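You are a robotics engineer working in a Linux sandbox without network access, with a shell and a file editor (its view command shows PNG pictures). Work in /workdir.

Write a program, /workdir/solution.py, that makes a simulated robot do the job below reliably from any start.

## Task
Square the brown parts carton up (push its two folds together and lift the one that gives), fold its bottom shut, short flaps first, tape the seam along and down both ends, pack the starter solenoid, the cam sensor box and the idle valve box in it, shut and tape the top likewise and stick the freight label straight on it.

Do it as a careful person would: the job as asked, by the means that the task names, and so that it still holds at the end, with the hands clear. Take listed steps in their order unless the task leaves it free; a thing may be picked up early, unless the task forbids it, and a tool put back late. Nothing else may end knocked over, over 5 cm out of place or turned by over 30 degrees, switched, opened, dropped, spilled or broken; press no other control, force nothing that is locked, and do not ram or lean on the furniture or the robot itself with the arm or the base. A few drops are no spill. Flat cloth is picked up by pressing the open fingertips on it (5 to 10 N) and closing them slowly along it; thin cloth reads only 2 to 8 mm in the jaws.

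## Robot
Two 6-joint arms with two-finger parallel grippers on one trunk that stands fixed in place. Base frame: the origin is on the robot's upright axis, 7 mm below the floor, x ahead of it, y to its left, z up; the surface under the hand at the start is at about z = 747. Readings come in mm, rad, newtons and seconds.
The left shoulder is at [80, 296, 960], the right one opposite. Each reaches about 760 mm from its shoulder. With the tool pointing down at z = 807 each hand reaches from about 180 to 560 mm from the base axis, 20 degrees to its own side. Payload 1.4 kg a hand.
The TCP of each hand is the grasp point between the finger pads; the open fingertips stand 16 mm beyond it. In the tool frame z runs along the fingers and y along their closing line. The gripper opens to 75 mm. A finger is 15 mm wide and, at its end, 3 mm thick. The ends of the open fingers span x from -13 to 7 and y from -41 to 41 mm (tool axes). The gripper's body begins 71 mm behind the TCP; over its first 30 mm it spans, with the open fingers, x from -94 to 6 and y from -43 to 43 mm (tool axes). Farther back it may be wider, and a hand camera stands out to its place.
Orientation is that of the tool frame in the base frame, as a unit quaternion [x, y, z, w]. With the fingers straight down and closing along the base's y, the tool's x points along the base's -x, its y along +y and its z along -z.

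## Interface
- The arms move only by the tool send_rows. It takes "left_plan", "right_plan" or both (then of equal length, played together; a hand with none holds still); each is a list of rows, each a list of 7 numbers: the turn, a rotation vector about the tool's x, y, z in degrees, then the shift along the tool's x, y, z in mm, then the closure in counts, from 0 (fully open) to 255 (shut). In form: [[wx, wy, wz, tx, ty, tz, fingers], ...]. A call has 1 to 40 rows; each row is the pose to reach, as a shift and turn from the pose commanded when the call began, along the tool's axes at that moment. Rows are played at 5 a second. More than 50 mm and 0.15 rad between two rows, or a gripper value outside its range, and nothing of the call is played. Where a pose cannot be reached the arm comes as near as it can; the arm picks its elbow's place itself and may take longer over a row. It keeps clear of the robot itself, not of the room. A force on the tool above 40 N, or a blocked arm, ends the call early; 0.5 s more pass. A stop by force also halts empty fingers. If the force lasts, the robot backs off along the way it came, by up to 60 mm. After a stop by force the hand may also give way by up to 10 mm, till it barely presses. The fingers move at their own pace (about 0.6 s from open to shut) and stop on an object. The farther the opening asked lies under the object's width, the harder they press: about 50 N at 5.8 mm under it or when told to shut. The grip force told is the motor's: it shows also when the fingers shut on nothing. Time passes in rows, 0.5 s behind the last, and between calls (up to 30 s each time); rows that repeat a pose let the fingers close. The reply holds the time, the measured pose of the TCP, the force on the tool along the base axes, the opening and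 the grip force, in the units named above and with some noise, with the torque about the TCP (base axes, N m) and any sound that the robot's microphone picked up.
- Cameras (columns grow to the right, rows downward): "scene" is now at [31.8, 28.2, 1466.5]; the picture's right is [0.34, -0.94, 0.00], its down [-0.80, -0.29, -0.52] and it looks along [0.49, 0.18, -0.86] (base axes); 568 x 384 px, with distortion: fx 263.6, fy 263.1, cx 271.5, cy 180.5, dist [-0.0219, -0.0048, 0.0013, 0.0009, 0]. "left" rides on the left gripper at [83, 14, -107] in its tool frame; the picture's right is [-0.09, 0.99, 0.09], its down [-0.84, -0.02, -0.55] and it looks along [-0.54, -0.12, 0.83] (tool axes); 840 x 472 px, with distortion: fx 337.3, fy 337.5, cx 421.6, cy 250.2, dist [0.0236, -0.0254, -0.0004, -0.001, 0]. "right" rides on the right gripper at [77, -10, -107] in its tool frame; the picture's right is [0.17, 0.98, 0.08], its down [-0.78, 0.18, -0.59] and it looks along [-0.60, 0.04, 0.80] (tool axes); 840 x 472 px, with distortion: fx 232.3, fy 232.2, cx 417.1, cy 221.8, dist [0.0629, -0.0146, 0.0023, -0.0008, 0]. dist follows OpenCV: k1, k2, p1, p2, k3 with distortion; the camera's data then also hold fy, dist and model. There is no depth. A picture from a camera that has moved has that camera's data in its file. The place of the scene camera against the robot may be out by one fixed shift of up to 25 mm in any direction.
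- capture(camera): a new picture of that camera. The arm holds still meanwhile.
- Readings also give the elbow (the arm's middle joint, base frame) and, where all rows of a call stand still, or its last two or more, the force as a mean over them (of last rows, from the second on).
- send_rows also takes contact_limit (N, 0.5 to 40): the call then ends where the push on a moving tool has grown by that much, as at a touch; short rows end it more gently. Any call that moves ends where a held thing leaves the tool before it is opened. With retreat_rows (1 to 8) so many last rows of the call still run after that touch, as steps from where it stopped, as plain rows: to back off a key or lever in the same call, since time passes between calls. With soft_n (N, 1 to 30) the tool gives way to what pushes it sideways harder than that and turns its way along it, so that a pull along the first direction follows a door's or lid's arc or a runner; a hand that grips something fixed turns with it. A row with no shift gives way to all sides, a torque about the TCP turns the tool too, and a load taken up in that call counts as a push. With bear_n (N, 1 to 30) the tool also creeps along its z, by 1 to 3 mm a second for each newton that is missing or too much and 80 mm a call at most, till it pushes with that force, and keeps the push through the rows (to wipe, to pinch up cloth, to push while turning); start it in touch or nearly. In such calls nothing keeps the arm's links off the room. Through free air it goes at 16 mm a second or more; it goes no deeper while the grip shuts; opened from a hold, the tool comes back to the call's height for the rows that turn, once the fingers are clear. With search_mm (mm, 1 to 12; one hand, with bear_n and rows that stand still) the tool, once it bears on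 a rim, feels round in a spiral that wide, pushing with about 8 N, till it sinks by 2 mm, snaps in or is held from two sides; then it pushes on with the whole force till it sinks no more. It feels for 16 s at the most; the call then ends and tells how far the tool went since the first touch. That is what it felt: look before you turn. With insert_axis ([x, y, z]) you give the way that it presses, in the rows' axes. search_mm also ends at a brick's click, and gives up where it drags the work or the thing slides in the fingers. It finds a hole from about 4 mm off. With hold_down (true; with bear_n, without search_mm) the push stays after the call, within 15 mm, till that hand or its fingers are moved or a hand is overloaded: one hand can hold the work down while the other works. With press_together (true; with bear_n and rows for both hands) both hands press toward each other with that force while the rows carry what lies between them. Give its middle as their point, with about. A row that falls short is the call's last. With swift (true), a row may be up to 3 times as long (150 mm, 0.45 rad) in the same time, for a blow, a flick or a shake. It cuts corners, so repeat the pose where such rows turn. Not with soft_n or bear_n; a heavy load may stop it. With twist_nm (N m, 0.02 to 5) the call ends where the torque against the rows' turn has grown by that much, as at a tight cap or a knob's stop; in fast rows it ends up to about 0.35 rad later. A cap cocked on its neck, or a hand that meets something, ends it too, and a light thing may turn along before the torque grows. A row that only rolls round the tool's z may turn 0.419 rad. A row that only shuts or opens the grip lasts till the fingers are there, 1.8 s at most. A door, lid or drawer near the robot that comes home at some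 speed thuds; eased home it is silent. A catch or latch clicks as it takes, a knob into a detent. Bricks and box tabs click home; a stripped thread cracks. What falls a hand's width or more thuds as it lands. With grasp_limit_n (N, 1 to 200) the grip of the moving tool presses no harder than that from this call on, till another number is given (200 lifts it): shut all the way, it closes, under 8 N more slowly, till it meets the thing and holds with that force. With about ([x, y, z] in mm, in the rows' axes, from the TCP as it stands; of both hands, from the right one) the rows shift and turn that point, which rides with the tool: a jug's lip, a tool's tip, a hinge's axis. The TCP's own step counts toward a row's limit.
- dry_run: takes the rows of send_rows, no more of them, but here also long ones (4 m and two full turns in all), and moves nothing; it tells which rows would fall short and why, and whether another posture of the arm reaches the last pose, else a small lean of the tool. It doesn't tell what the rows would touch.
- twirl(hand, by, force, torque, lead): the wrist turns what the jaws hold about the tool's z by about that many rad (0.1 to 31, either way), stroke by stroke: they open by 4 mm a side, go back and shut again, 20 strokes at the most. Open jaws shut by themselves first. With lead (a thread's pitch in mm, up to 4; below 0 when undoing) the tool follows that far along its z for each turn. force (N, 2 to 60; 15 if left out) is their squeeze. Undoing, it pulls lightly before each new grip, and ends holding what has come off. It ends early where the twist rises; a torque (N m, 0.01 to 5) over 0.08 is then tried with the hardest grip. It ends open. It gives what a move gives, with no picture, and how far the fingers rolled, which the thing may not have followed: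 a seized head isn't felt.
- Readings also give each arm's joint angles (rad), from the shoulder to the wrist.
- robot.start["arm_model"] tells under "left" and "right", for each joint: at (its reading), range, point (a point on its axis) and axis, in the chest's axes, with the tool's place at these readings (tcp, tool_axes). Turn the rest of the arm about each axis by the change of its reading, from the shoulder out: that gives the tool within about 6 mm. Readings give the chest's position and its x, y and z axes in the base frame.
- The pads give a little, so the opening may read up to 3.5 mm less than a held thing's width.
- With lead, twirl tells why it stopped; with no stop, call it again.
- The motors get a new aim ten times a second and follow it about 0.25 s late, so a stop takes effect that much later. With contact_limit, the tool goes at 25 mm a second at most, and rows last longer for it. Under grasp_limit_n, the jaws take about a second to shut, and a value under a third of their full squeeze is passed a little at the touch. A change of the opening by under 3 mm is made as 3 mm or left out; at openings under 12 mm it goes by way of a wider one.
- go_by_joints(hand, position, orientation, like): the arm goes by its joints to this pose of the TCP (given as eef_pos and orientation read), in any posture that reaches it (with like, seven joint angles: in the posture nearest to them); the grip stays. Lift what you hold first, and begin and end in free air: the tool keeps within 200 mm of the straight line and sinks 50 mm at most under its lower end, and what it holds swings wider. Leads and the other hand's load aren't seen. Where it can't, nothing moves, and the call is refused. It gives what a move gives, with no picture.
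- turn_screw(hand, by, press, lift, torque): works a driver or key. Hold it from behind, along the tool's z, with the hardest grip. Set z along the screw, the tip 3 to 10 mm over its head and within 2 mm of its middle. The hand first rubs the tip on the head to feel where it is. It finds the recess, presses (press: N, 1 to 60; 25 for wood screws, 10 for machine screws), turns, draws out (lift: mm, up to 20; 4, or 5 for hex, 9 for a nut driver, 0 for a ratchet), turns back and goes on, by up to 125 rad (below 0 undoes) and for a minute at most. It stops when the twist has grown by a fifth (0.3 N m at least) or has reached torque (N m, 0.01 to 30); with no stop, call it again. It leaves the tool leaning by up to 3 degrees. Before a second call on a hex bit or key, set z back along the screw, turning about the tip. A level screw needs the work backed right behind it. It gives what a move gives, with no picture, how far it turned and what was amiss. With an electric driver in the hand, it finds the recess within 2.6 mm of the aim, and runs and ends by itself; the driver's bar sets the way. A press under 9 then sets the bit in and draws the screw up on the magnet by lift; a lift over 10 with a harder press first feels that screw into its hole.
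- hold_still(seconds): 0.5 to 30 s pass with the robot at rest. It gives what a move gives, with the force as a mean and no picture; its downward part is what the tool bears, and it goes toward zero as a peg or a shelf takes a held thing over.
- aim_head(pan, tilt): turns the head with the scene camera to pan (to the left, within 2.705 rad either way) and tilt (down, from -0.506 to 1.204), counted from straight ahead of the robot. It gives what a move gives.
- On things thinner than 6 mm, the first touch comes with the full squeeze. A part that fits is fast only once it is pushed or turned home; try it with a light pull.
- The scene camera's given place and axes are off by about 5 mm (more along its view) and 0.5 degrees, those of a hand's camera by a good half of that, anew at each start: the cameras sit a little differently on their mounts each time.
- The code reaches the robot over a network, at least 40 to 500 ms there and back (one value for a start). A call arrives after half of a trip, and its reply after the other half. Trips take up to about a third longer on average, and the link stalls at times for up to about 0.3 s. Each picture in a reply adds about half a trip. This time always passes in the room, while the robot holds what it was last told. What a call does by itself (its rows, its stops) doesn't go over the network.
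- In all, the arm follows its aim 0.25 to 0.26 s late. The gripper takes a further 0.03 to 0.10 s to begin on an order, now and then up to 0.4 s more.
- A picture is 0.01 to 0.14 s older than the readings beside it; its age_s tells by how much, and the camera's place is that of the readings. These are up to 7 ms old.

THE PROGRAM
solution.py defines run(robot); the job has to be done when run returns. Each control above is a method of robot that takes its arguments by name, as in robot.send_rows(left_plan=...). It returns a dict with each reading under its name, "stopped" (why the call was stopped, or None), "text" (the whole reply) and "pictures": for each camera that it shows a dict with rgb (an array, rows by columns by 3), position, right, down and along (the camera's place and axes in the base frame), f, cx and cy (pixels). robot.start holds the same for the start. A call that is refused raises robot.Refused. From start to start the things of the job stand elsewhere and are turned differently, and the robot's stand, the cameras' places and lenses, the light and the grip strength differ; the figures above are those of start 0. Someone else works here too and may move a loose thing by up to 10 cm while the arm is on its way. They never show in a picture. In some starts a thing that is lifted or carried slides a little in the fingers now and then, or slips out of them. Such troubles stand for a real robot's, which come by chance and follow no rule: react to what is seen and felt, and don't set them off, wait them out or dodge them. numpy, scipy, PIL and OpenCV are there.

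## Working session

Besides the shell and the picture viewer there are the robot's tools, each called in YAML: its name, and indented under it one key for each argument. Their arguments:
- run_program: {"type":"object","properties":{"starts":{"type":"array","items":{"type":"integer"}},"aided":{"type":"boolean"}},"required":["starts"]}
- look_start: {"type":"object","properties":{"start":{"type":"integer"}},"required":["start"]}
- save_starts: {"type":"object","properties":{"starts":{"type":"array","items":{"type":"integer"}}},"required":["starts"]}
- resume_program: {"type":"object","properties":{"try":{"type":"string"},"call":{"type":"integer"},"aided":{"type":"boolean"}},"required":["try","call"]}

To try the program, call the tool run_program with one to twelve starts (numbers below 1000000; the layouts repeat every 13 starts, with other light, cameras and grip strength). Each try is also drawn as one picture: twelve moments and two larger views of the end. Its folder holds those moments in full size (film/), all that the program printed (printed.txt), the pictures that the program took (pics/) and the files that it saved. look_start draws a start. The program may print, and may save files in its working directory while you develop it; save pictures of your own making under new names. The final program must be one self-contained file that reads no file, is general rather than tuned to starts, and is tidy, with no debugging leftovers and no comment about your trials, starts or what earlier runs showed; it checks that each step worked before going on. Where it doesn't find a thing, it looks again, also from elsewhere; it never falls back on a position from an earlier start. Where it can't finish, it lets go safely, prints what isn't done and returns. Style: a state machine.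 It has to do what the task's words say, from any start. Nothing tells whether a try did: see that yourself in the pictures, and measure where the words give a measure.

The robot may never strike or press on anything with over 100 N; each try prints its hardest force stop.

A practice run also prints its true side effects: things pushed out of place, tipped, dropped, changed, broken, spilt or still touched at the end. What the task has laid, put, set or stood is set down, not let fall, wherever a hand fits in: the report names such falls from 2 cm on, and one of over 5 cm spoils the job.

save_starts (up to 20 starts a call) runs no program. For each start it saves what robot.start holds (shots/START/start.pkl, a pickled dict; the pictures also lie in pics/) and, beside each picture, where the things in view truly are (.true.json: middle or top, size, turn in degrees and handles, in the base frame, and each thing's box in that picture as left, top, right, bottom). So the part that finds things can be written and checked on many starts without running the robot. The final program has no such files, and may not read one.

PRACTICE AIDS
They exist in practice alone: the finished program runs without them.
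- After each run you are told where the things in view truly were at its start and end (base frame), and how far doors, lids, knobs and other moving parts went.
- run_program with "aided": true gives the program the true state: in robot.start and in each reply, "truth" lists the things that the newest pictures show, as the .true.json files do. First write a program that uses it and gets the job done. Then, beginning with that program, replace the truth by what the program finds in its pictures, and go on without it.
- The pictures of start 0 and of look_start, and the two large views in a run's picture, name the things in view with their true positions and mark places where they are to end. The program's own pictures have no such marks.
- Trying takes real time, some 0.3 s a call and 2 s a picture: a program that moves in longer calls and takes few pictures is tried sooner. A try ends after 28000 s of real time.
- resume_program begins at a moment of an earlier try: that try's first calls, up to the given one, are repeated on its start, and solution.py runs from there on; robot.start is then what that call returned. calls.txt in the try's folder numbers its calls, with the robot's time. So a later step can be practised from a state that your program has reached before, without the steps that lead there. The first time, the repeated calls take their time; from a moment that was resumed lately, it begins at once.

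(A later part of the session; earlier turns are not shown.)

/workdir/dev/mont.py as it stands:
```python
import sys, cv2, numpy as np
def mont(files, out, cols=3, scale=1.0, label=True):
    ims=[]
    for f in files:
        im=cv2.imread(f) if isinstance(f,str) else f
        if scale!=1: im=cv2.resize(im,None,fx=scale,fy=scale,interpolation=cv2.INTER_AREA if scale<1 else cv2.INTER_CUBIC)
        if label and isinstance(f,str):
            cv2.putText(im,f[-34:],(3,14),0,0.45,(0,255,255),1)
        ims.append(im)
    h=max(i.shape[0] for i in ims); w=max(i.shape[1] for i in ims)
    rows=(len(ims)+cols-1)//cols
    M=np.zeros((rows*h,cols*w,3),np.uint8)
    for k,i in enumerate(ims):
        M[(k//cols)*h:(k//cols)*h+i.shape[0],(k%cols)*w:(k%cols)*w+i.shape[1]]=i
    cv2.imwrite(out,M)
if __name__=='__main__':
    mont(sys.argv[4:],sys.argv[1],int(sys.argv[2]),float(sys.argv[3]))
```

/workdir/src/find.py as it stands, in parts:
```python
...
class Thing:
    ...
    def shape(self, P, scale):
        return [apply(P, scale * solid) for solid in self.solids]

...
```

run_program:
  starts: [1,2,3,4,6,8]
  aided: true

```text
start 1: the program ran to its end; ended at 573 s after 235 calls; force stops 0; side effects: none; picture: runs/083_start1/film.png
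truly, at the start (base frame, mm): starter solenoid middle [403.0, 139.0, 761.0], turned -6.0 degrees; brown parts carton inside top [469.0, -158.0, 821.0], turned -121.0 degrees; cam sensor box middle [401.0, 310.0, 757.0], turned 66.0 degrees; idle valve box middle [541.0, 74.0, 762.0], turned 10.0 degrees; freight label middle [493.0, 260.0, 812.0], turned -98.0 degrees; brown parts carton front bottom flap middle [429.0, -134.0, 739.0], turned to 0.0 degrees (shut 90.0, open 0.0); brown parts carton left bottom flap middle [450.0, -106.0, 746.0], turned to 0.0 degrees (shut 90.0, open 0.0); brown parts carton back bottom flap middle [347.0, -272.0, 748.0], turned to 0.0 degrees (shut 90.0, open 0.0); label feeder middle [518.0, 257.0, 775.0], turned -98.0 degrees; brown parts carton right bottom flap middle [333.0, -304.0, 742.0], turned to -0.0 degrees (shut 90.0, open 0.0); brown parts carton left wall middle [525.0, -151.0, 746.0], turned to 2.0 degrees (shut 90.0, open 0.0); brown parts carton back wall middle [426.0, -318.0, 748.0], turned to 178.0 degrees (shut 90.0, open 0.0); brown parts carton left top flap middle [601.0, -195.0, 746.0], turned to 0.0 degrees (shut 90.0, open 0.0); brown parts carton front top flap middle [586.0, -228.0, 739.0], turned to 0.0 degrees (shut 90.0, open 0.0); brown parts carton back top flap middle [504.0, -365.0, 748.0], turned to 0.0 degrees (shut 90.0, open 0.0)
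truly, at the end (base frame, mm): brown parts carton middle [508.0, -107.0, 869.0], turned 144.0 degrees; starter solenoid middle [403.0, 140.0, 761.0], turned -6.0 degrees; brown parts carton inside top [459.0, -173.0, 913.0], turned 144.0 degrees; cam sensor box middle [401.0, 310.0, 757.0], turned 66.0 degrees; idle valve box middle [463.0, 90.0, 762.0], turned 1.0 degrees; freight label middle [493.0, 260.0, 812.0], turned -98.0 degrees; brown parts carton back bottom flap middle [424.0, -217.0, 951.0], turned to 37.9 degrees (shut 90.0, open 0.0); brown parts carton right bottom flap middle [397.0, -127.0, 918.0], turned to 86.9 degrees (shut 90.0, open 0.0); brown parts carton front bottom flap middle [492.0, -128.0, 951.0], turned to 39.5 degrees (shut 90.0, open 0.0); brown parts carton left bottom flap middle [520.0, -217.0, 918.0], turned to 87.0 degrees (shut 90.0, open 0.0); brown parts carton back wall middle [410.0, -238.0, 869.0], turned to 90.8 degrees (shut 90.0, open 0.0); brown parts carton right wall middle [364.0, -103.0, 869.0], turned to 89.2 degrees (shut 90.0, open 0.0); brown parts carton left wall middle [553.0, -241.0, 869.0], turned to 89.2 degrees (shut 90.0, open 0.0); brown parts carton back top flap middle [410.0, -236.0, 777.0], turned to 2.1 degrees (shut 90.0, open 0.0); brown parts carton right top flap middle [364.0, -103.0, 781.0], turned to -0.1 degrees (shut 90.0, open 0.0); brown parts carton front top flap middle [508.0, -107.0, 777.0], turned to -0.3 degrees (shut 90.0, open 0.0)
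truly, parts that move: brown parts carton front bottom flap turns from 90 (shut) to 0 (open) degrees: 0 at the start, -0.3 to 70.6 on the way, 39.5 at the end; brown parts carton left bottom flap turns from 90 (shut) to 0 (open) degrees: 0 at the start, -5.7 to 155 on the way, 87 at the end; brown parts carton back bottom flap turns from 90 (shut) to 0 (open) degrees: 0 at the start, -2.1 to 69.9 on the way, 37.9 at the end; brown parts carton right bottom flap turns from 90 (shut) to 0 (open) degrees: -0 at the start, -0 to 154.7 on the way, 86.9 at the end; brown parts carton left wall turns from 90 (shut) to 0 (open) degrees: 2 at the start, 2 to 135 on the way, 89.2 at the end; brown parts carton back wall turns from 90 (shut) to 0 (open) degrees: 178 at the start, 45 to 178 on the way, 90.8 at the end; brown parts carton left top flap turns from 90 (shut) to 0 (open) degrees: 0 at the start, 0 to 0 on the way, 0 at the end; brown parts carton front top flap turns from 90 (shut) to 0 (open) degrees: 0 at the start, -0.5 to 2.1 on the way, -0.3 at the end
Trouble in squaring the carton up: the carton does not come to where the hands can work on it.
Trouble in folding the long bottom flaps: the long flaps do not shut.
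Trouble in folding the long bottom flaps: the long flaps do not shut.
Trouble in folding the long bottom flaps: the long flaps do not shut.

start 2: the program ran to its end; ended at 451 s after 194 calls; force stops 0; side effects: none; picture: runs/083_start2/film.png
truly, at the start (base frame, mm): brown parts carton middle [365.0, -111.0, 748.0], turned -109.0 degrees; starter solenoid middle [512.0, 120.0, 770.0], turned -110.0 degrees; brown parts carton inside top [323.0, -96.0, 830.0], turned -109.0 degrees; cam sensor box middle [597.0, 25.0, 766.0], turned 97.0 degrees; idle valve box middle [606.0, 248.0, 771.0], turned -39.0 degrees; freight label middle [737.0, -60.0, 822.0], turned -138.0 degrees; brown parts carton back bottom flap middle [227.0, -233.0, 758.0], turned to 0.0 degrees (shut 90.0, open 0.0); brown parts carton back wall middle [313.0, -262.0, 758.0], turned to 178.0 degrees (shut 90.0, open 0.0); brown parts carton front bottom flap middle [278.0, -81.0, 748.0], turned to 0.0 degrees (shut 90.0, open 0.0); brown parts carton left bottom flap middle [293.0, -49.0, 755.0], turned to 0.0 degrees (shut 90.0, open 0.0); brown parts carton left wall middle [376.0, -78.0, 755.0], turned to 2.0 degrees (shut 90.0, open 0.0); brown parts carton right bottom flap middle [219.0, -267.0, 751.0], turned to -0.0 degrees (shut 90.0, open 0.0); brown parts carton back top flap middle [400.0, -292.0, 758.0], turned to 0.0 degrees (shut 90.0, open 0.0); brown parts carton front top flap middle [451.0, -140.0, 748.0], turned to 0.0 degrees (shut 90.0, open 0.0); brown parts carton left top flap middle [459.0, -106.0, 755.0], turned to 0.0 degrees (shut 90.0, open 0.0); red tape gun middle [241.0, -475.0, 776.0], turned 2.0 degrees
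truly, at the end (base frame, mm): brown parts carton middle [536.0, -95.0, 878.0], turned 145.0 degrees; starter solenoid middle [512.0, 120.0, 770.0], turned -110.0 degrees; brown parts carton inside top [489.0, -162.0, 923.0], turned 145.0 degrees; cam sensor box middle [598.0, 26.0, 766.0], turned 97.0 degrees; idle valve box middle [606.0, 248.0, 771.0], turned -39.0 degrees; freight label middle [737.0, -60.0, 822.0], turned -138.0 degrees; brown parts carton back bottom flap middle [451.0, -206.0, 961.0], turned to 37.5 degrees (shut 90.0, open 0.0); brown parts carton right bottom flap middle [423.0, -118.0, 926.0], turned to 88.4 degrees (shut 90.0, open 0.0); brown parts carton front bottom flap middle [521.0, -117.0, 960.0], turned to 40.2 degrees (shut 90.0, open 0.0); brown parts carton right wall middle [391.0, -94.0, 878.0], turned to 87.9 degrees (shut 90.0, open 0.0); brown parts carton back wall middle [437.0, -226.0, 878.0], turned to 92.1 degrees (shut 90.0, open 0.0); brown parts carton left bottom flap middle [550.0, -203.0, 926.0], turned to 88.4 degrees (shut 90.0, open 0.0); brown parts carton left wall middle [582.0, -228.0, 878.0], turned to 87.9 degrees (shut 90.0, open 0.0); brown parts carton right top flap middle [391.0, -93.0, 791.0], turned to -0.1 degrees (shut 90.0, open 0.0); brown parts carton back top flap middle [438.0, -225.0, 787.0], turned to 2.1 degrees (shut 90.0, open 0.0); brown parts carton front top flap middle [536.0, -95.0, 787.0], turned to -0.3 degrees (shut 90.0, open 0.0)
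truly, parts that move: brown parts carton back bottom flap turns from 90 (shut) to 0 (open) degrees: 0 at the start, -2.3 to 70.3 on the way, 37.5 at the end; brown parts carton back wall turns from 90 (shut) to 0 (open) degrees: 178 at the start, 45 to 178 on the way, 92.1 at the end; brown parts carton front bottom flap turns from 90 (shut) to 0 (open) degrees: 0 at the start, -0.1 to 71.9 on the way, 40.2 at the end; brown parts carton left bottom flap turns from 90 (shut) to 0 (open) degrees: 0 at the start, -5.7 to 155.5 on the way, 88.4 at the end; brown parts carton left wall turns from 90 (shut) to 0 (open) degrees: 2 at the start, 2 to 135 on the way, 87.9 at the end; brown parts carton right bottom flap turns from 90 (shut) to 0 (open) degrees: -0 at the start, -0.4 to 153.3 on the way, 88.4 at the end; brown parts carton back top flap turns from 90 (shut) to 0 (open) degrees: 0 at the start, 0 to 12.2 on the way, 2.1 at the end; brown parts carton front top flap turns from 90 (shut) to 0 (open) degrees: 0 at the start, -0.4 to 2.4 on the way, -0.3 at the end
Trouble in folding the long bottom flaps: the long flaps do not shut.
Trouble in folding the long bottom flaps: the long flaps do not shut.
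Trouble in folding the long bottom flaps: the long flaps do not shut.

start 3: the program ran to its end; ended at 941 s after 377 calls; force stops 0; side effects: none; picture: runs/083_start3/film.png
truly, at the start (base frame, mm): brown parts carton middle [473.0, -12.0, 749.0], turned -85.0 degrees; starter solenoid middle [269.0, 169.0, 771.0], turned -92.0 degrees; brown parts carton inside top [429.0, -16.0, 830.0], turned -85.0 degrees; cam sensor box middle [403.0, 209.0, 767.0], turned -46.0 degrees; idle valve box middle [433.0, 325.0, 772.0], turned -55.0 degrees; freight label middle [591.0, 174.0, 822.0], turned -100.0 degrees; brown parts carton front bottom flap middle [382.0, -20.0, 749.0], turned to 0.0 degrees (shut 90.0, open 0.0); brown parts carton left bottom flap middle [383.0, 15.0, 755.0], turned to 0.0 degrees (shut 90.0, open 0.0); brown parts carton back bottom flap middle [397.0, -179.0, 758.0], turned to 0.0 degrees (shut 90.0, open 0.0); brown parts carton left wall middle [470.0, 23.0, 755.0], turned to 2.0 degrees (shut 90.0, open 0.0); brown parts carton back wall middle [488.0, -171.0, 758.0], turned to 178.0 degrees (shut 90.0, open 0.0); label feeder middle [617.0, 170.0, 784.0], turned -100.0 degrees; brown parts carton left top flap middle [557.0, 31.0, 755.0], turned to 0.0 degrees (shut 90.0, open 0.0); brown parts carton front top flap middle [564.0, -3.0, 749.0], turned to 0.0 degrees (shut 90.0, open 0.0); brown parts carton back top flap middle [579.0, -163.0, 758.0], turned to 0.0 degrees (shut 90.0, open 0.0)
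truly, at the end (base frame, mm): brown parts carton middle [534.0, -92.0, 799.0], turned -44.0 degrees; cam sensor box middle [525.0, -162.0, 774.0], turned -42.0 degrees; idle valve box middle [416.0, -118.0, 779.0], turned -42.0 degrees; freight label middle [591.0, 174.0, 822.0], turned -100.0 degrees; brown parts carton back top flap middle [432.0, -197.0, 887.0], turned to 25.5 degrees (shut 90.0, open 0.0); brown parts carton left top flap middle [422.0, -97.0, 850.0], turned to 84.7 degrees (shut 90.0, open 0.0); brown parts carton front top flap middle [520.0, -106.0, 885.0], turned to 29.5 degrees (shut 90.0, open 0.0); brown parts carton back wall middle [420.0, -209.0, 799.0], turned to 90.1 degrees (shut 90.0, open 0.0); brown parts carton right top flap middle [531.0, -203.0, 850.0], turned to 84.7 degrees (shut 90.0, open 0.0); brown parts carton left wall middle [393.0, -69.0, 799.0], turned to 89.9 degrees (shut 90.0, open 0.0); brown parts carton back bottom flap middle [448.0, -180.0, 749.0], turned to 90.0 degrees (shut 90.0, open 0.0); brown parts carton right wall middle [560.0, -232.0, 799.0], turned to 89.9 degrees (shut 90.0, open 0.0); brown parts carton right bottom flap middle [531.0, -203.0, 752.0], turned to 89.7 degrees (shut 90.0, open 0.0); red tape gun middle [434.0, -567.0, 776.0], turned 32.0 degrees; leaflet middle [765.0, -205.0, 879.0], turned -79.0 degrees; label feeder middle [617.0, 170.0, 784.0], turned -100.0 degrees
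truly, parts that move: brown parts carton front bottom flap turns from 90 (shut) to 0 (open) degrees: 0 at the start, 0 to 90.3 on the way, 90 at the end; brown parts carton left bottom flap turns from 90 (shut) to 0 (open) degrees: 0 at the start, -5.5 to 154.6 on the way, 89.7 at the end; brown parts carton back bottom flap turns from 90 (shut) to 0 (open) degrees: 0 at the start, -2.2 to 90.3 on the way, 90 at the end; brown parts carton left wall turns from 90 (shut) to 0 (open) degrees: 2 at the start, 2 to 135 on the way, 89.9 at the end; brown parts carton back wall turns from 90 (shut) to 0 (open) degrees: 178 at the start, 45 to 178 on the way, 90.1 at the end; brown parts carton left top flap turns from 90 (shut) to 0 (open) degrees: 0 at the start, -0.6 to 111.4 on the way, 84.7 at the end; brown parts carton front top flap turns from 90 (shut) to 0 (open) degrees: 0 at the start, -0.6 to 62.4 on the way, 29.5 at the end; brown parts carton back top flap turns from 90 (shut) to 0 (open) degrees: 0 at the start, -1 to 62.5 on the way, 25.5 at the end
Trouble in folding the long top flaps: the long flaps do not shut.
Trouble in folding the long top flaps: the long flaps do not shut.
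Trouble in folding the long top flaps: the long flaps do not shut.

start 4: the program ran to its end; ended at 1280 s after 486 calls; force stops 0; side effects: none; picture: runs/083_start4/film.png
truly, at the start (base frame, mm): brown parts carton middle [457.0, -135.0, 747.0], turned -73.0 degrees; starter solenoid middle [523.0, 266.0, 768.0], turned 67.0 degrees; brown parts carton inside top [414.0, -147.0, 828.0], turned -73.0 degrees; cam sensor box middle [398.0, 67.0, 767.0], turned -36.0 degrees; idle valve box middle [515.0, 100.0, 772.0], turned -178.0 degrees; freight label middle [692.0, 113.0, 820.0], turned -83.0 degrees; brown parts carton left bottom flap middle [363.0, -126.0, 753.0], turned to 0.0 degrees (shut 90.0, open 0.0); brown parts carton front bottom flap middle [369.0, -161.0, 747.0], turned to 0.0 degrees (shut 90.0, open 0.0); brown parts carton left wall middle [447.0, -101.0, 753.0], turned to 2.0 degrees (shut 90.0, open 0.0); brown parts carton back bottom flap middle [415.0, -314.0, 756.0], turned to 0.0 degrees (shut 90.0, open 0.0); brown parts carton back wall middle [502.0, -288.0, 756.0], turned to 178.0 degrees (shut 90.0, open 0.0); brown parts carton left top flap middle [530.0, -76.0, 753.0], turned to 0.0 degrees (shut 90.0, open 0.0); brown parts carton front top flap middle [544.0, -109.0, 747.0], turned to 0.0 degrees (shut 90.0, open 0.0); brown parts carton back top flap middle [590.0, -262.0, 756.0], turned to 0.0 degrees (shut 90.0, open 0.0)
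truly, at the end (base frame, mm): brown parts carton middle [554.0, -57.0, 797.0], turned -29.0 degrees; idle valve box middle [455.0, -90.0, 779.0], turned 153.0 degrees; freight label middle [502.0, -158.0, 850.0], turned -119.0 degrees
truly, parts that move: brown parts carton left bottom flap turns from 90 (shut) to 0 (open) degrees: 0 at the start, -5.6 to 156.8 on the way, 89.7 at the end; brown parts carton front bottom flap turns from 90 (shut) to 0 (open) degrees: 0 at the start, 0 to 90.3 on the way, 90 at the end; brown parts carton left wall turns from 90 (shut) to 0 (open) degrees: 2 at the start, 2 to 135 on the way, 89.9 at the end; brown parts carton back bottom flap turns from 90 (shut) to 0 (open) degrees: 0 at the start, -2.1 to 90.3 on the way, 90 at the end; brown parts carton back wall turns from 90 (shut) to 0 (open) degrees: 178 at the start, 45 to 178 on the way, 90.1 at the end; brown parts carton left top flap turns from 90 (shut) to 0 (open) degrees: 0 at the start, -0.7 to 114.9 on the way, 89.9 at the end; brown parts carton front top flap turns from 90 (shut) to 0 (open) degrees: 0 at the start, -1.6 to 90.3 on the way, 90.2 at the end; brown parts carton back top flap turns from 90 (shut) to 0 (open) degrees: 0 at the start, -1 to 90.3 on the way, 90.2 at the end
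Trouble in turning the carton over: the carton has slipped from the fingers.
Trouble in folding the long top flaps: the long flaps do not shut.

start 6: the program ran to its end; ended at 467 s after 206 calls; force stops 0; side effects: none; picture: runs/083_start6/film.png
truly, at the start (base frame, mm): starter solenoid middle [554.0, 126.0, 767.0], turned 176.0 degrees; brown parts carton inside top [459.0, -88.0, 828.0], turned -112.0 degrees; cam sensor box middle [575.0, 363.0, 765.0], turned -165.0 degrees; idle valve box middle [439.0, 149.0, 770.0], turned -160.0 degrees; freight label middle [680.0, 131.0, 819.0], turned -93.0 degrees; brown parts carton back bottom flap middle [356.0, -220.0, 755.0], turned to 0.0 degrees (shut 90.0, open 0.0); brown parts carton right bottom flap middle [347.0, -254.0, 749.0], turned to -0.0 degrees (shut 90.0, open 0.0); brown parts carton front bottom flap middle [415.0, -71.0, 746.0], turned to 0.0 degrees (shut 90.0, open 0.0); brown parts carton left bottom flap middle [432.0, -40.0, 753.0], turned to 0.0 degrees (shut 90.0, open 0.0); brown parts carton back wall middle [441.0, -253.0, 755.0], turned to 178.0 degrees (shut 90.0, open 0.0); brown parts carton left wall middle [513.0, -72.0, 753.0], turned to 2.0 degrees (shut 90.0, open 0.0); brown parts carton back top flap middle [526.0, -287.0, 755.0], turned to 0.0 degrees (shut 90.0, open 0.0); brown parts carton front top flap middle [585.0, -139.0, 746.0], turned to 0.0 degrees (shut 90.0, open 0.0); brown parts carton left top flap middle [594.0, -104.0, 753.0], turned to 0.0 degrees (shut 90.0, open 0.0)
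truly, at the end (base frame, mm): brown parts carton middle [550.0, -64.0, 876.0], turned 145.0 degrees; starter solenoid middle [554.0, 126.0, 767.0], turned 176.0 degrees; brown parts carton inside top [504.0, -131.0, 920.0], turned 145.0 degrees; cam sensor box middle [575.0, 363.0, 765.0], turned -165.0 degrees; idle valve box middle [439.0, 149.0, 770.0], turned -160.0 degrees; freight label middle [680.0, 131.0, 819.0], turned -93.0 degrees
truly, parts that move: brown parts carton back bottom flap turns from 90 (shut) to 0 (open) degrees: 0 at the start, -2.2 to 70 on the way, 37.4 at the end; brown parts carton right bottom flap turns from 90 (shut) to 0 (open) degrees: -0 at the start, -0 to 156.5 on the way, 88.5 at the end; brown parts carton front bottom flap turns from 90 (shut) to 0 (open) degrees: 0 at the start, 0 to 70.9 on the way, 37.7 at the end; brown parts carton left bottom flap turns from 90 (shut) to 0 (open) degrees: 0 at the start, -5.6 to 154.9 on the way, 86.1 at the end; brown parts carton back wall turns from 90 (shut) to 0 (open) degrees: 178 at the start, 45 to 178 on the way, 90.2 at the end; brown parts carton left wall turns from 90 (shut) to 0 (open) degrees: 2 at the start, 2 to 135 on the way, 89.8 at the end; brown parts carton back top flap turns from 90 (shut) to 0 (open) degrees: 0 at the start, 0 to 14.2 on the way, 1.2 at the end; brown parts carton front top flap turns from 90 (shut) to 0 (open) degrees: 0 at the start, -0.3 to 1.9 on the way, -0.3 at the end
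Trouble in taping the bottom: a move ended early, stopped in row 24 (right hand): the held thing left the tool.
Trouble in taping the bottom: the gun is no longer where it was.
Trouble in taping the bottom: the tape gun is out of reach.

start 8: the program ran to its end; ended at 448 s after 194 calls; force stops 0; side effects: none; picture: runs/083_start8/film.png
truly, at the start (base frame, mm): brown parts carton middle [378.0, -123.0, 734.0], turned -96.0 degrees; starter solenoid middle [320.0, 281.0, 756.0], turned 68.0 degrees; brown parts carton inside top [334.0, -118.0, 816.0], turned -96.0 degrees; cam sensor box middle [309.0, 148.0, 752.0], turned 46.0 degrees; idle valve box middle [412.0, 137.0, 757.0], turned 110.0 degrees; freight label middle [549.0, 137.0, 808.0], turned -69.0 degrees; brown parts carton left wall middle [382.0, -88.0, 741.0], turned to 2.0 degrees (shut 90.0, open 0.0); brown parts carton front bottom flap middle [287.0, -113.0, 734.0], turned to 0.0 degrees (shut 90.0, open 0.0); brown parts carton left bottom flap middle [295.0, -79.0, 741.0], turned to 0.0 degrees (shut 90.0, open 0.0); brown parts carton back wall middle [362.0, -282.0, 744.0], turned to 178.0 degrees (shut 90.0, open 0.0); brown parts carton front top flap middle [469.0, -132.0, 734.0], turned to 0.0 degrees (shut 90.0, open 0.0); brown parts carton left top flap middle [469.0, -97.0, 741.0], turned to 0.0 degrees (shut 90.0, open 0.0); brown parts carton back bottom flap middle [271.0, -272.0, 744.0], turned to 0.0 degrees (shut 90.0, open 0.0); brown parts carton back top flap middle [453.0, -291.0, 744.0], turned to 0.0 degrees (shut 90.0, open 0.0); label feeder middle [574.0, 146.0, 770.0], turned -69.0 degrees; red tape gun middle [470.0, -464.0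, 761.0], turned -20.0 degrees
truly, at the end (base frame, mm): brown parts carton middle [513.0, -94.0, 864.0], turned 150.0 degrees; starter solenoid middle [320.0, 281.0, 756.0], turned 68.0 degrees; brown parts carton inside top [471.0, -165.0, 909.0], turned 150.0 degrees; cam sensor box middle [309.0, 148.0, 752.0], turned 46.0 degrees; idle valve box middle [412.0, 137.0, 757.0], turned 110.0 degrees; freight label middle [549.0, 137.0, 808.0], turned -69.0 degrees; brown parts carton back bottom flap middle [439.0, -212.0, 947.0], turned to 37.2 degrees (shut 90.0, open 0.0); brown parts carton right bottom flap middle [403.0, -126.0, 912.0], turned to 87.8 degrees (shut 90.0, open 0.0); brown parts carton front bottom flap middle [500.0, -117.0, 946.0], turned to 39.7 degrees (shut 90.0, open 0.0); brown parts carton left bottom flap middle [536.0, -202.0, 912.0], turned to 88.0 degrees (shut 90.0, open 0.0); brown parts carton back wall middle [426.0, -233.0, 864.0], turned to 91.6 degrees (shut 90.0, open 0.0); brown parts carton right wall middle [369.0, -105.0, 864.0], turned to 88.4 degrees (shut 90.0, open 0.0); brown parts carton left wall middle [570.0, -223.0, 864.0], turned to 88.4 degrees (shut 90.0, open 0.0); brown parts carton back top flap middle [427.0, -232.0, 773.0], turned to 2.1 degrees (shut 90.0, open 0.0); brown parts carton right top flap middle [369.0, -104.0, 777.0], turned to -0.1 degrees (shut 90.0, open 0.0); brown parts carton front top flap middle [513.0, -94.0, 773.0], turned to -0.1 degrees (shut 90.0, open 0.0)
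truly, parts that move: brown parts carton left wall turns from 90 (shut) to 0 (open) degrees: 2 at the start, 2 to 135 on the way, 88.4 at the end; brown parts carton front bottom flap turns from 90 (shut) to 0 (open) degrees: 0 at the start, 0 to 70.8 on the way, 39.7 at the end; brown parts carton left bottom flap turns from 90 (shut) to 0 (open) degrees: 0 at the start, -5.6 to 156.8 on the way, 88 at the end; brown parts carton back wall turns from 90 (shut) to 0 (open) degrees: 178 at the start, 45 to 178 on the way, 91.6 at the end; brown parts carton front top flap turns from 90 (shut) to 0 (open) degrees: 0 at the start, -1.7 to 2.2 on the way, -0.1 at the end; brown parts carton left top flap turns from 90 (shut) to 0 (open) degrees: 0 at the start, 0 to 0 on the way, -0 at the end; brown parts carton back bottom flap turns from 90 (shut) to 0 (open) degrees: 0 at the start, -2.3 to 71 on the way, 37.2 at the end; brown parts carton back top flap turns from 90 (shut) to 0 (open) degrees: 0 at the start, -0.2 to 8.3 on the way, 2.1 at the end
Trouble in folding the long bottom flaps: the long flaps do not shut.
Trouble in folding the long bottom flaps: the long flaps do not shut.
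Trouble in folding the long bottom flaps: the long flaps do not shut.
```

```bash
cd /workdir && for s in 1 2 3 4 6 8; do echo S$s; grep -h "press_shut" runs/083_start$s/moves.txt | grep -v -E "travel|^[0-9]+ press_shut|!!" | awk 'NR%2==1' | head -4; done; grep -h press_shut runs/081_start0/moves.txt | grep -v travel; tail -22 runs/083_start6/moves.txt
```

```text
S1
  218 press_shut<fold_long l[444 -134 963] d[6 5 21] r[-1 0 1] F[-1 4 19] o0.0
  226 press_shut<fold_long l[425 -152 964] d[6 5 22] r[-1 0 1] F[-1 5 17] o0.0
  234 press_shut<fold_long l[417 -170 965] d[6 6 23] r[-1 0 1] F[-1 4 19] o0.0
S2
  177 press_shut<fold_long l[423 -114 977] d[5 4 23] r[-1 -1 1] F[-2 5 20] o0.0
  185 press_shut<fold_long l[436 -152 977] d[6 5 24] r[-1 -1 2] F[-2 5 19] o0.0
  193 press_shut<fold_long l[399 -145 977] d[6 3 24] r[-1 0 2] F[-1 3 19] o0.0
S3
  178 press_shut<fold_long l[393 -149 973] d[5 4 18] r[0 0 1] F[-1 4 19] o0.0
  360 press_shut<fold_long l[390 -194 942] d[-18 -18 66] r[-5 2 -2] F[-9 3 26] o0.0
  368 press_shut<fold_long l[398 -186 941] d[-16 -13 65] r[-6 2 -3] F[-8 4 25] o0.0
  376 press_shut<fold_long l[397 -185 941] d[-16 -12 65] r[-7 2 -3] F[-6 5 22] o0.0
S4
  177 press_shut<fold_long l[422 -133 970] d[6 5 19] r[0 0 2] F[-2 4 19] o0.0
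  401 press_shut<fold_long l[478 -114 894] d[16 16 21] r[-2 1 2] F[0 8 18] o0.0
  409 press_shut<fold_long l[463 -124 892] d[10 18 19] r[0 2 2] F[-1 7 19] o0.0
S6
  178 press_shut<fold_long l[454 -133 970] d[7 5 20] r[-1 0 2] F[-1 3 18] o0.0
S8
  177 press_shut<fold_long l[451 -134 962] d[6 4 25] r[-2 -2 1] F[-3 6 19] o0.0
  185 press_shut<fold_long l[443 -156 964] d[5 3 26] r[-1 -1 1] F[-4 5 18] o0.0
  193 press_shut<fold_long l[439 -176 963] d[5 3 26] r[-1 -1 1] F[-4 6 19] o0.0
184 press_shut 1
  187 press_shut<fold_long l[421 -105 972] d[5 8 17] r[0 0 2] F[0 3 19] o0.0
  188 press_shut<fold_long l[414 -110 1039] d[-2 3 -1] r[0 1 0] F[-1 0 0] o0.0
405 press_shut -1
  408 press_shut<fold_long l[452 -117 893] d[12 15 16] r[-1 2 2] F[0 6 18] o0.0
  409 press_shut<fold_long l[439 -129 961] d[-2 4 -8] r[1 1 0] F[1 0 0] o0.0
  194 travel<seek_all_over r[306 -398 1054] d[-1 0 0] r[0 0 0] F[0 0 0] o20.0
195  locate gun [724 -316 -13] 1.0 0.38 T[711 -308 794 176 90]
  196 travel<park r[161 -578 1002] d[1 0 1] r[0 0 1] F[0 1 0] o20.0
196  place gun_stand [430 -570 32] 8
196 move_gun [430 -570 32]
  197 travel<lift_gun r[653 -315 848] d[2 0 11] r[0 -1 0] F[-1 0 1] o55.0
!! 198 the gun is no longer where it was @ confirm<lift_gun<move_gun<tape
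198  confirm gun [724 -316 -13] [724 -316 -13] 1.0 0.31 T[731 -246 773 118 0]
== 198 tape_bottom 2 450 s cpu 29
  199 withdraw<step r[652 -315 847] d[1 0 10] r[0 -1 0] F[0 0 0] o75.0
  200 back_off<withdraw r[620 -308 924] d[0 0 -4] r[0 0 0] F[2 0 -1] o75.0
  201 travel<park r[162 -580 1001] d[2 -2 -1] r[0 0 0] F[0 -2 0] o75.0
202  seen 0 [495 -130 146] d [-1 2 2] 87 [88 32 88 47] [86 81] |  |[550 -64 876] y145 t90
202 seek_all_over
203  locate gun False 1.0 0.38 T[731 -246 773 118 0]
  204 travel<seek_all_over r[305 -398 1055] d[-1 -1 0] r[0 0 0] F[-2 0 -2] o75.0
205  locate gun [729 -312 -71] 1.0 0.37 T[731 -246 773 118 0]
  206 travel<park r[161 -579 1003] d[1 -1 1] r[0 0 1] F[0 0 0] o75.0
206  place gun_stand [430 -480 16] -73
206 move_gun [430 -480 16]
!! 206 the tape gun is out of reach @ move_gun<tape<tape_bottom<step
END 206 tape_bottom 466 s cpu 32
```

```bash
cd /workdir && grep -n -A14 "== 18[0-9] tape_bottom 0" runs/083_start6/moves.txt | cut -c1-200; grep -E "^(19[0-4]|  19[0-4])" runs/083_start6/moves.txt | cut -c1-200; ls runs/083_start6/pics | tail -12 | tr '\n' ' '; echo; grep -E "!!|NOTE" runs/083_start*/log.txt | grep -v "do not shut" | cut -c9-220
```

```text
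175:== 181 tape_bottom 0 410 s cpu 26
176-181 tape 1
177-  182 travel<lift_gun r[415 -599 838] d[0 -1 1] r[0 0 0] F[0 0 0] o55.2
178-183  confirm gun [430 -570 32] [436 -579 33] 1.0 0.78 T[451 -570 773 32 0]
179-  184 lift_gun<tape r[422 -608 780] d[2 -1 3] r[0 0 0] F[0 0 0] o55.2
180-  185 lift_gun<tape r[422 -607 778] d[1 0 1] r[0 0 0] F[-1 0 0] o21.8
181-  186 tape<tape r[426 -609 848] d[5 -2 1] r[0 -1 0] F[0 0 -4] o21.8
182-187  grasp [ 2.6 -0.3  0.3] [ 0.  -1.1  0. ] 1.0
183-!! 188 a move ended early, stopped in row 24 (right hand): the held thing left the tool @ travel<reach_for_carton<shut_flaps<tape
184-  188 travel<reach_for_carton r[643 -350 1058] d[10 -1 41] r[-2 -8 1] F[0 0 0] o0.0
185-== 188 tape_bottom 1 428 s cpu 27
186-  189 withdraw<step r[643 -349 1058] d[10 -1 41] r[-2 -8 1] F[-1 0 0] o20.0
187-  190 back_off<withdraw r[606 -369 1118] d[1 1 -2] r[0 0 0] F[1 -1 -1] o20.0
188-  191 travel<park r[162 -579 1001] d[2 -1 0] r[0 0 0] F[0 0 0] o20.0
189-192  locate gun False 1.0 0.85 T[711 -308 794 176 90]
  190 back_off<withdraw r[606 -369 1118] d[1 1 -2] r[0 0 0] F[1 -1 -1] o20.0
  191 travel<park r[162 -579 1001] d[2 -1 0] r[0 0 0] F[0 0 0] o20.0
192  locate gun False 1.0 0.85 T[711 -308 794 176 90]
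192  seen 0 [496 -131 144] d [0 3 -1] 87 [88 32 88 47] [79 79] |  |[551 -64 876] y145 t90
192 seek_all_over
193  locate gun False 1.0 0.85 T[711 -308 794 176 90]
  194 travel<seek_all_over r[306 -398 1054] d[-1 0 0] r[0 0 0] F[0 0 0] o20.0
220_scene.json 220_scene.png 222_right.json 222_right.png 225_right.json 225_right.png 229_scene.json 229_scene.png 230_scene.json 230_scene.png 232_right.json 232_right.png 
_start1/log.txt:!! 96 the carton does not come to where the hands can work on it @ settle<square<step<run
_start1/log.txt:!! 150 a move ended early, stopped in row 3 (left hand): the held thing left the tool @ tuck<fold_bottom_short<step<run
_start2/log.txt:!! 109 a move ended early, stopped in row 3 (left hand): the held thing left the tool @ tuck<fold_bottom_short<step<run
_start4/log.txt:!! 109 a move ended early, stopped in row 3 (left hand): the held thing left the tool @ tuck<fold_bottom_short<step<run
_start4/log.txt:!! 246 the carton has slipped from the fingers @ turn_over<step<run<<module>
_start6/log.txt:!! 188 a move ended early, stopped in row 24 (right hand): the held thing left the tool @ travel<reach_for_carton<shut_flaps<tape
_start6/log.txt:!! 198 the gun is no longer where it was @ confirm<lift_gun<move_gun<tape
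_start6/log.txt:!! 206 the tape gun is out of reach @ move_gun<tape<tape_bottom<step
_start8/log.txt:!! 109 a move ended early, stopped in row 3 (left hand): the held thing left the tool @ tuck<fold_bottom_short<step<run
```

```bash
cd /workdir && cat dev/crop.py; cat dev/pre.py; cat dev/dry.py
```

```text
import sys,cv2,glob
sys.path.insert(0,'/workdir/dev')
from mont import mont
# crop.py run start x0 y0 x1 y1 scale cols n...
r,s,x0,y0,x1,y1=map(int,sys.argv[1:7]); sc=float(sys.argv[7]); cols=int(sys.argv[8])
D=sorted(glob.glob(f'/workdir/runs/{r:03d}_start{s}'))[0]
ns=sorted(int(f[-7:-4]) for f in glob.glob(f'{D}/v_*.pkl')); pics=sorted(glob.glob(f'{D}/pics/*.png'))
ims=[]
for n in map(int,sys.argv[9:]):
    im=cv2.imread(pics[ns.index(n)-len(ns)])[y0:y1,x0:x1]; im=cv2.resize(im,None,fx=sc,fy=sc,interpolation=cv2.INTER_CUBIC); cv2.putText(im,str(n),(3,14),0,0.5,(0,255,255),1); ims.append(im)
mont(ims,'/tmp/m.jpg',cols)
import os,json,glob,sys,time
for _f in ['src/'+m for m in 'lib0 vis0 rig calib model plan see find fold tape turn pack top label job'.split()]: exec(compile(open(f'/workdir/{_f}.py').read(),f'/workdir/{_f}.py','exec'))
_w=open('/workdir/dev/wrap.py').read()
exec(compile(_w if 'WRAP' in globals() else _w.split("@around(Rig,'play')")[0],'/workdir/dev/wrap.py','exec'))
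sys.path.insert(0,'/workdir/dev')
from mont import mont
LAY=pickle.load(open('/workdir/dev/lay.pkl','rb')); LS=[0,1,2,3,4,5,6,7,9,10,11,12]
def load(f):
    d=json.load(open(f[:-4]+'.json')); d['rgb']=cv2.imread(f)[...,::-1]; return View(d)
def loadsnap(f):
    v=View.__new__(View); v.__dict__.update(pickle.load(open(f[:-4]+'.pkl','rb'))); v.rgb=cv2.imread(f)[...,::-1].copy(); return v
def overlay(view,solids,scale=2,col=(0,255,255),im=None):
    if im is None: im=cv2.resize(view.rgb[...,::-1],None,fx=scale,fy=scale,interpolation=cv2.INTER_CUBIC)
    for p in view.project(np.concatenate(solids)[:,0]): cv2.circle(im,tuple(np.round((p+.5)*scale-.5).astype(int).tolist()),int(scale>2),col,-1)
    return im
def world(s):
    """job with things found from the data run 078"""
    d=pickle.load(open(f'/workdir/runs/078_start{s}/ck_cal.pkl','rb'))
    class R: start=pickle.load(open('/workdir/shots/8/start.pkl','rb')); Refused=KeyboardInterrupt
    job=Job(R); rig=job.rig
    for h in HANDS: rig.arms[h].__dict__.update(d['rig']['arms'][h])
    for k in ('reading','scene_error','table'): setattr(rig,k,d['rig'][k])
    rig.room=fixtures(rig.table)
    p=np.concatenate(pickle.load(open('/workdir/dev/inl.pkl','rb'))[s]); p=p[cKDTree(p).query_ball_point(p,35,return_length=True)>=5][:,:2]+rig.scene_error[:2]; rig.outline=cv2.convexHull(p.astype(np.float32))
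    v=loadsnap(glob.glob(f'/workdir/runs/078_start{s}/s_*_m.png')[0]); rig.look=lambda camera='scene':v
    job.state=job.find_things(); del rig.look
    return job
def rundir(r,s=None): return sorted(glob.glob(f'/workdir/runs/{r:03d}_start{"*" if s is None else s}'))[0]
def at(r,s,n):
    """job and view at call n of a run"""
    D=rundir(r,s); d=loads(open((glob.glob(f'{D}/v_{n:03d}.pkl')+glob.glob(f'{D}/ck_{n:03d}.pkl'))[0],'rb').read()); job=d['job']; job.truth=d['truth']; v=None
    if hasattr(job.rig,'last_view'):
        cam,T=job.rig.last_view; ns=sorted(int(f[-7:-4]) for f in glob.glob(f'{D}/v_*.pkl')); pics=sorted(glob.glob(f'{D}/pics/*.png'))
        v=load(pics[ns.index(n)-len(ns)]); v.T=T; job.rig.look=lambda camera='scene':v
    return job,job.rig,v
def P3(P): return I([*P[:2,3],heading(P[:3,0])])
_world=world
def world(s): return loads(open('/workdir/runs/079_start8/ck_046.pkl','rb').read())['job'] if s==8 else _world(s)
"""dry run on an ideal robot"""
WRAP=1
exec(open('/workdir/dev/pre.py').read())
class Fake:
    class Refused(Exception): pass
    def __init__(s,rig):
        s.rig=rig; s.start={}; s.o={h:75 for h in HANDS}; s.rows=0; s.g={h:0 for h in HANDS}
        for h,a in rig.arms.items(): a.command=fk(h,PARK[h]); a.lead=np.zeros(6); a.grip=0
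        s.T={h:a.command for h,a in rig.arms.items()}; rig.reading=s.rep()
    def rep(s,**k):
        r=dict(stopped=None,text='heard: rip, snap',clock=s.rows/5); T={h:fk(h,ik(h,s.T[h])[0]-s.rig.arms[h].lead) for h in HANDS}
        for h in HANDS: r.update({h+'_eef_pos':T[h][:3,3],h+'_orientation':Rot.from_matrix(T[h][:3,:3]).as_quat(),h+'_ft_force':[0,0,0],h+'_opening':s.o[h]})
        return r
    def send_rows(s,**k):
        B={}; rig=s.rig; who=caller(5)
        for h in HANDS:
            T0=s.T[h]; Q=[]
            for r in k.get(h+'_plan',[]):
                T=T0@small_pose(np.r_[r[3:6],r[:3]]); D=inv(s.T[h])@T
                assert np.linalg.norm(D[:3,3])<50 and np.linalg.norm(rotvec(D[:3,:3]))<.15,'row too long'
                s.T[h]=T; Q.append(ik(h,T)[0])
                if r[6]!=s.g[h]:
                    s.g[h]=r[6]; s.o[h]=max(75*(1-r[6]/255),2.6 if '<pinch' in who else 21.8 if 'lift_gun' in who else min(JOB.parts,key=lambda p:np.linalg.norm((p.P-T)[:3,3])).size[1]-2 if 'fetch' in who else 0)
            a=rig.arms[h]; B[h]=arm_balls(a,np.array(Q or [ik(h,T0)[0]])-a.lead,np.vstack([hand_balls(s.o[h]),a.held]))
            if Q:
                for n,b in rig.room.items():
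                    g=box_gap(B[h],b).min()
                    if g<1 and n not in ('carton','bench') and not (n=='gun' and '_gun' in who) and not ('fetch' in who or 'let_go' in who): log('## near',n,h,round(g),who)
        g=ball_gap(B['left'],B['right']).min()
        if g<20: log('## arms',round(g),who)
        s.rows+=3+len(k.get('left_plan') or k['right_plan']); return s.rep()
class SPY: n=0; truth={}
def _relook(rig,c,*o): park(rig); c.become(rig,c); return 0
def _reach(rig,hand,T,grip): travel(rig,hand,T,grip,rest=0)
_pres=Thing.presence
for s in map(int,sys.argv[1:]):
    os.makedirs(f'/tmp/dry{s}',exist_ok=True); os.chdir(f'/tmp/dry{s}'); os.system('rm -f *'); Thing.presence=_pres
    JOB=world(s); SPY=JOB.rig.robot=Spy(Fake(JOB.rig)); JOB.TRIES=1
    relook=_relook; reach_for_carton=_reach; Thing.confirm=lambda *a:None; grasp_seen=lambda r,t,G:G; Thing.presence=lambda *a:0; Thing.map_in=lambda *a:(); Rig.look=lambda *a:None; Job.find=lambda *a:None; checkpoint=lambda *a:None
    label_seen=lambda r,c,p:p
    try: JOB.run()
    except Exception: traceback.print_exc()
    print(s,JOB.state,SPY.n,SPY.r.rows/5,'s'); sys.stdout.flush(); os.system("grep -E '^##|^!!' log.txt | head -8")
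```

```bash
cd /workdir && python3 dev/crop.py 83 6 200 0 568 260 1.6 3 181 192 202 && python3 - <<'EOF'
import cv2,glob
a=cv2.imread('/tmp/m.jpg'); p=sorted(glob.glob('/workdir/runs/083_start6/pics/*_right.png'))[-3:]
b=cv2.hconcat([cv2.resize(cv2.imread(f),(a.shape[1]//3,330)) for f in p]); cv2.imwrite('/tmp/m.jpg',cv2.vconcat([a[:,:b.shape[1]],b]))
EOF
sed -n '186,189p' runs/083_start6/calls.txt | cut -c1-400
```

```text
186 421.3 s send_rows
187 421.4 s capture
188 427.6 s send_rows
189 429.3 s send_rows
```

View /tmp/m.jpg

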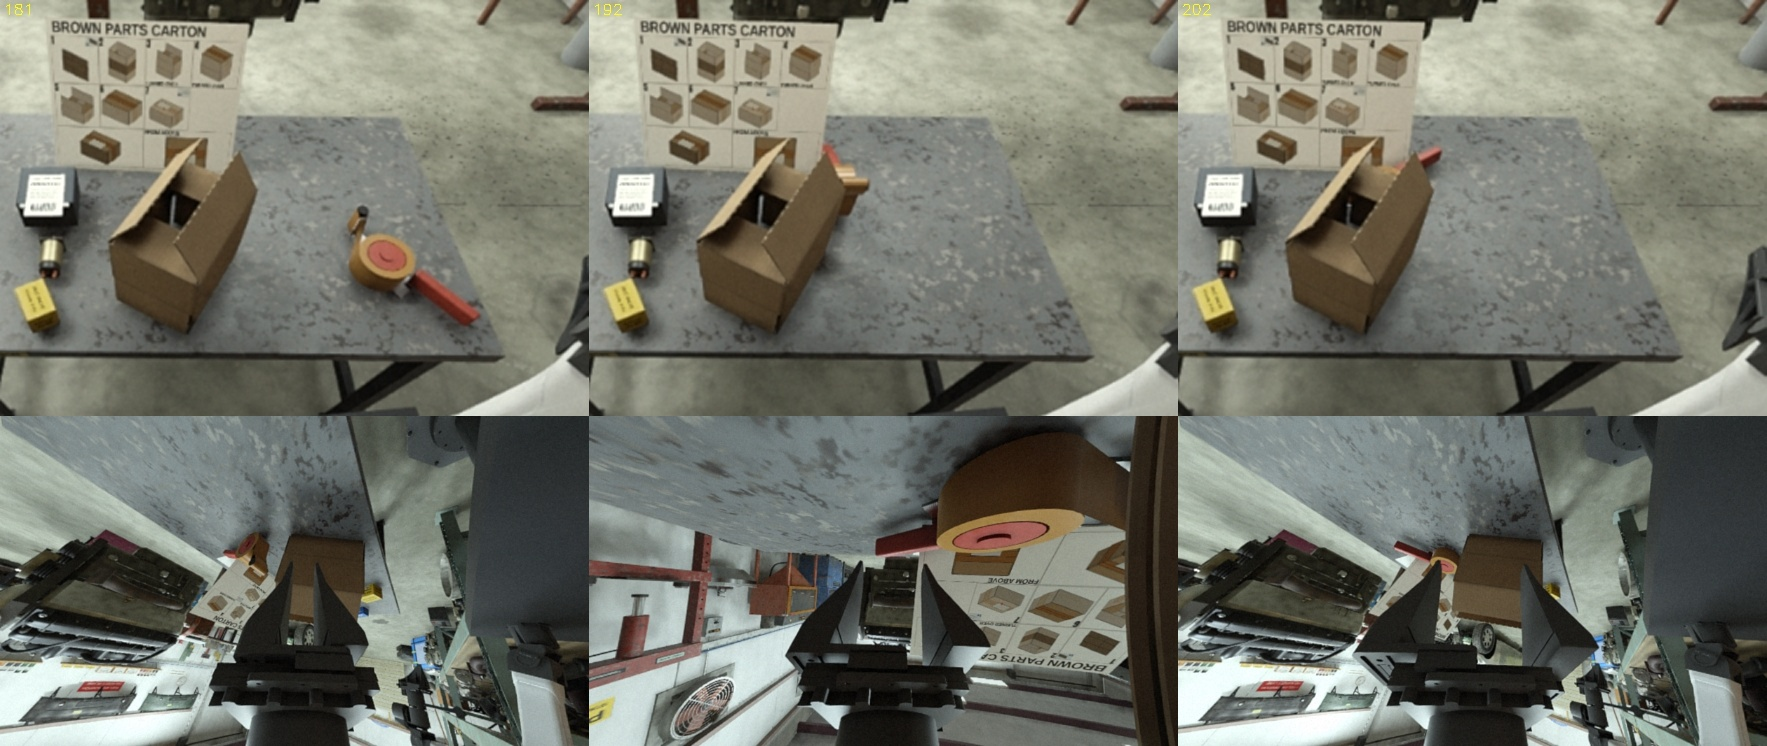

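```bash
cd /workdir && sed -n '/make_room 0/,/ stand 0/p' runs/083_start1/log.txt | cut -c1-150; sed -n '/turn_over 0/,/ pack 0/p' runs/083_start4/moves.txt | grep -v -E "travel" | cut -c1-190
```

```text
== 46 make_room 0 87 s cpu 11
46  place gun_stand [310 -540 16] -1
46 move_gun [310 -540 16]
48  confirm gun [409 -540 17] [411 -542 16] 1.0 0.76 T[402 -538 766 16 0]
56  locate gun [341 -539 16] 1.0 0.92 T[334 -536 766 15 0]
56  seen 0 [477 -247 -120] d [0 0 0] 2 [0 0 0 0] [99] |  |[507 -181 739] y-121 t0
== 56 square 0 105 s cpu 12
56  place settle [417 -227 -104] 16
56 drag [417 -227 -104]
64  locate idle valve box [465 84 -168] 1.03 0.74 T[459 80 762 12 0]
64  seen 0 [423 -227 -104] d [6 0 1] 2 [0 0 0 0] [54] | W=2  |[432 -153 739] y-104 t0
64 drag [417 -227 -104]
72  seen 0 [423 -227 -104] d [6 0 1] 2 [0 0 0 0] [92] | W=2  |[432 -153 739] y-104 t0
72 drag [417 -227 -104]
80  seen 0 [423 -227 -104] d [6 0 1] 2 [0 0 0 0] [89] | W=2  |[432 -153 739] y-104 t0
80 drag [417 -227 -104]
88  seen 0 [423 -227 -104] d [6 0 1] 2 [0 0 0 0] [89] | W=2  |[432 -153 739] y-104 t0
88 drag [417 -227 -104]
96  seen 0 [423 -227 -104] d [6 0 1] 2 [0 0 0 0] [88] | W=2  |[432 -153 739] y-104 t0
!! 96 the carton does not come to where the hands can work on it @ settle<square<step<run
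== 96 square 1 225 s cpu 21
97  seen 0 [423 -227 -104] d [0 0 0] 2 [0 0 0 0] [88] | W=2  |[432 -153 739] y-104 t0
97  place settle [403 -227 -112] 11
97 drag [403 -227 -112]
105  seen 0 [409 -225 -110] d [7 2 2] 2 [0 0 0 0] [86] | W=2  |[426 -153 739] y-110 t0
105 square_up
118  seen 0 [445 -123 -111] d [7 23 -1] 88 [0 0 0 0] [95 11 11 15] |  |[441 -122 739] y-111 t0
== 118 stand 0 292 s cpu 30
== 220 turn_over 0 523 s cpu 36
220  place settle [415 -115 -175] 10
220 drag [415 -115 -175]
  224 drag<settle l[317 -46 947] d[7 7 6] r[1 -2 1] F[2 2 8] o0.0 r[519 -167 945] d[5 7 2] r[1 -2 1] F[0 -1 5] o0.0
  225 drag<settle l[311 -50 973] d[1 3 -4] r[1 0 0] F[1 -1 1] o0.0 r[512 -174 977] d[-2 0 -1] r[0 0 0] F[0 0 -1] o0.0
228  seen 0 [422 -106 -179] d [7 9 -4] 90 [90 90 90 90] [75] |  |[425 -27 876] y-178 t90
228 drag [415 -115 -175]
  232 drag<settle l[313 -55 947] d[2 3 4] r[0 0 0] F[2 3 6] o0.0 r[511 -174 946] d[-2 -2 2] r[-1 0 0] F[-1 0 5] o0.0
  233 drag<settle l[312 -55 977] d[0 3 -2] r[1 0 0] F[-1 1 -1] o0.0 r[512 -173 978] d[-1 -1 0] r[0 0 0] F[-2 0 -1] o0.0
236  seen 0 [419 -112 -177] d [4 3 -2] 90 [90 90 90 90] [75] |  |[418 -35 876] y-175 t90
236 roll_over
  240 roll_over<turn_over l[399 -14 854] d[-5 -2 2] r[0 0 -1] F[0 6 1] o0.0 r[407 -211 853] d[-3 2 3] r[0 -1 1] F[-1 -5 1] o0.0
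  242 roll_over<turn_over l[414 -10 825] d[-4 1 -4] r[1 1 0] F[0 5 0] o0.0 r[416 -208 828] d[-6 3 0] r[0 1 1] F[0 -5 1] o0.0
  243 roll_over<turn_over l[414 7 824] d[-4 0 -6] r[1 1 0] F[0 0 -1] o0.0 r[420 -229 826] d[-3 0 -3] r[0 1 0] F[0 0 0] o0.0
246  seen 2 [404 -110 179] d [-15 2 177] 90 [90 90 90 90] [68 47 73] |  |[404 -29 797] y2 t90
!! 246 the carton has slipped from the fingers @ turn_over<step<run<<module>
== 246 turn_over 1 615 s cpu 46
247  seen 0 [404 -110 179] d [0 0 0] 90 [90 90 90 90] [72 48] |  |[404 -29 797] y2 t90
247  place settle [415 -115 -175] 10
247 drag [415 -115 -175]
  251 drag<settle l[311 -55 930] d[-1 3 -13] r[1 1 0] F[-1 1 0] o0.0 r[511 -173 941] d[-2 -1 -3] r[-1 0 0] F[-2 0 3] o0.0
  252 drag<settle l[310 -57 973] d[-2 1 -6] r[1 1 0] F[0 0 0] o0.0 r[512 -172 977] d[-1 0 -1] r[0 0 0] F[-2 -1 0] o0.0
255  seen 0 [412 -110 -177] d [-3 5 -2] 90 [90 90 90 90] [78] |  |[409 -32 797] y5 t90
255 roll_over
  259 roll_over<turn_over l[403 -12 853] d[-5 -1 1] r[0 0 -1] F[-1 4 1] o0.0 r[420 -210 849] d[-4 1 -3] r[0 1 0] F[1 -6 -1] o0.0
  261 roll_over<turn_over l[401 -11 853] d[4 -2 23] r[-2 -4 -1] F[-2 7 4] o0.0 r[403 -209 852] d[0 1 23] r[4 -1 2] F[0 -5 5] o0.0
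  262 roll_over<turn_over l[392 10 824] d[-4 1 -5] r[0 1 0] F[1 0 -1] o0.0 r[402 -229 828] d[-2 0 -1] r[0 0 0] F[0 0 0] o0.0
265  seen 0 [391 -110 2] d [-22 0 -1] 90 [0 0 0 0] [71 27 65] |  |[389 -30 797] y2 t90
== 265 pack 0 680 s cpu 55
```

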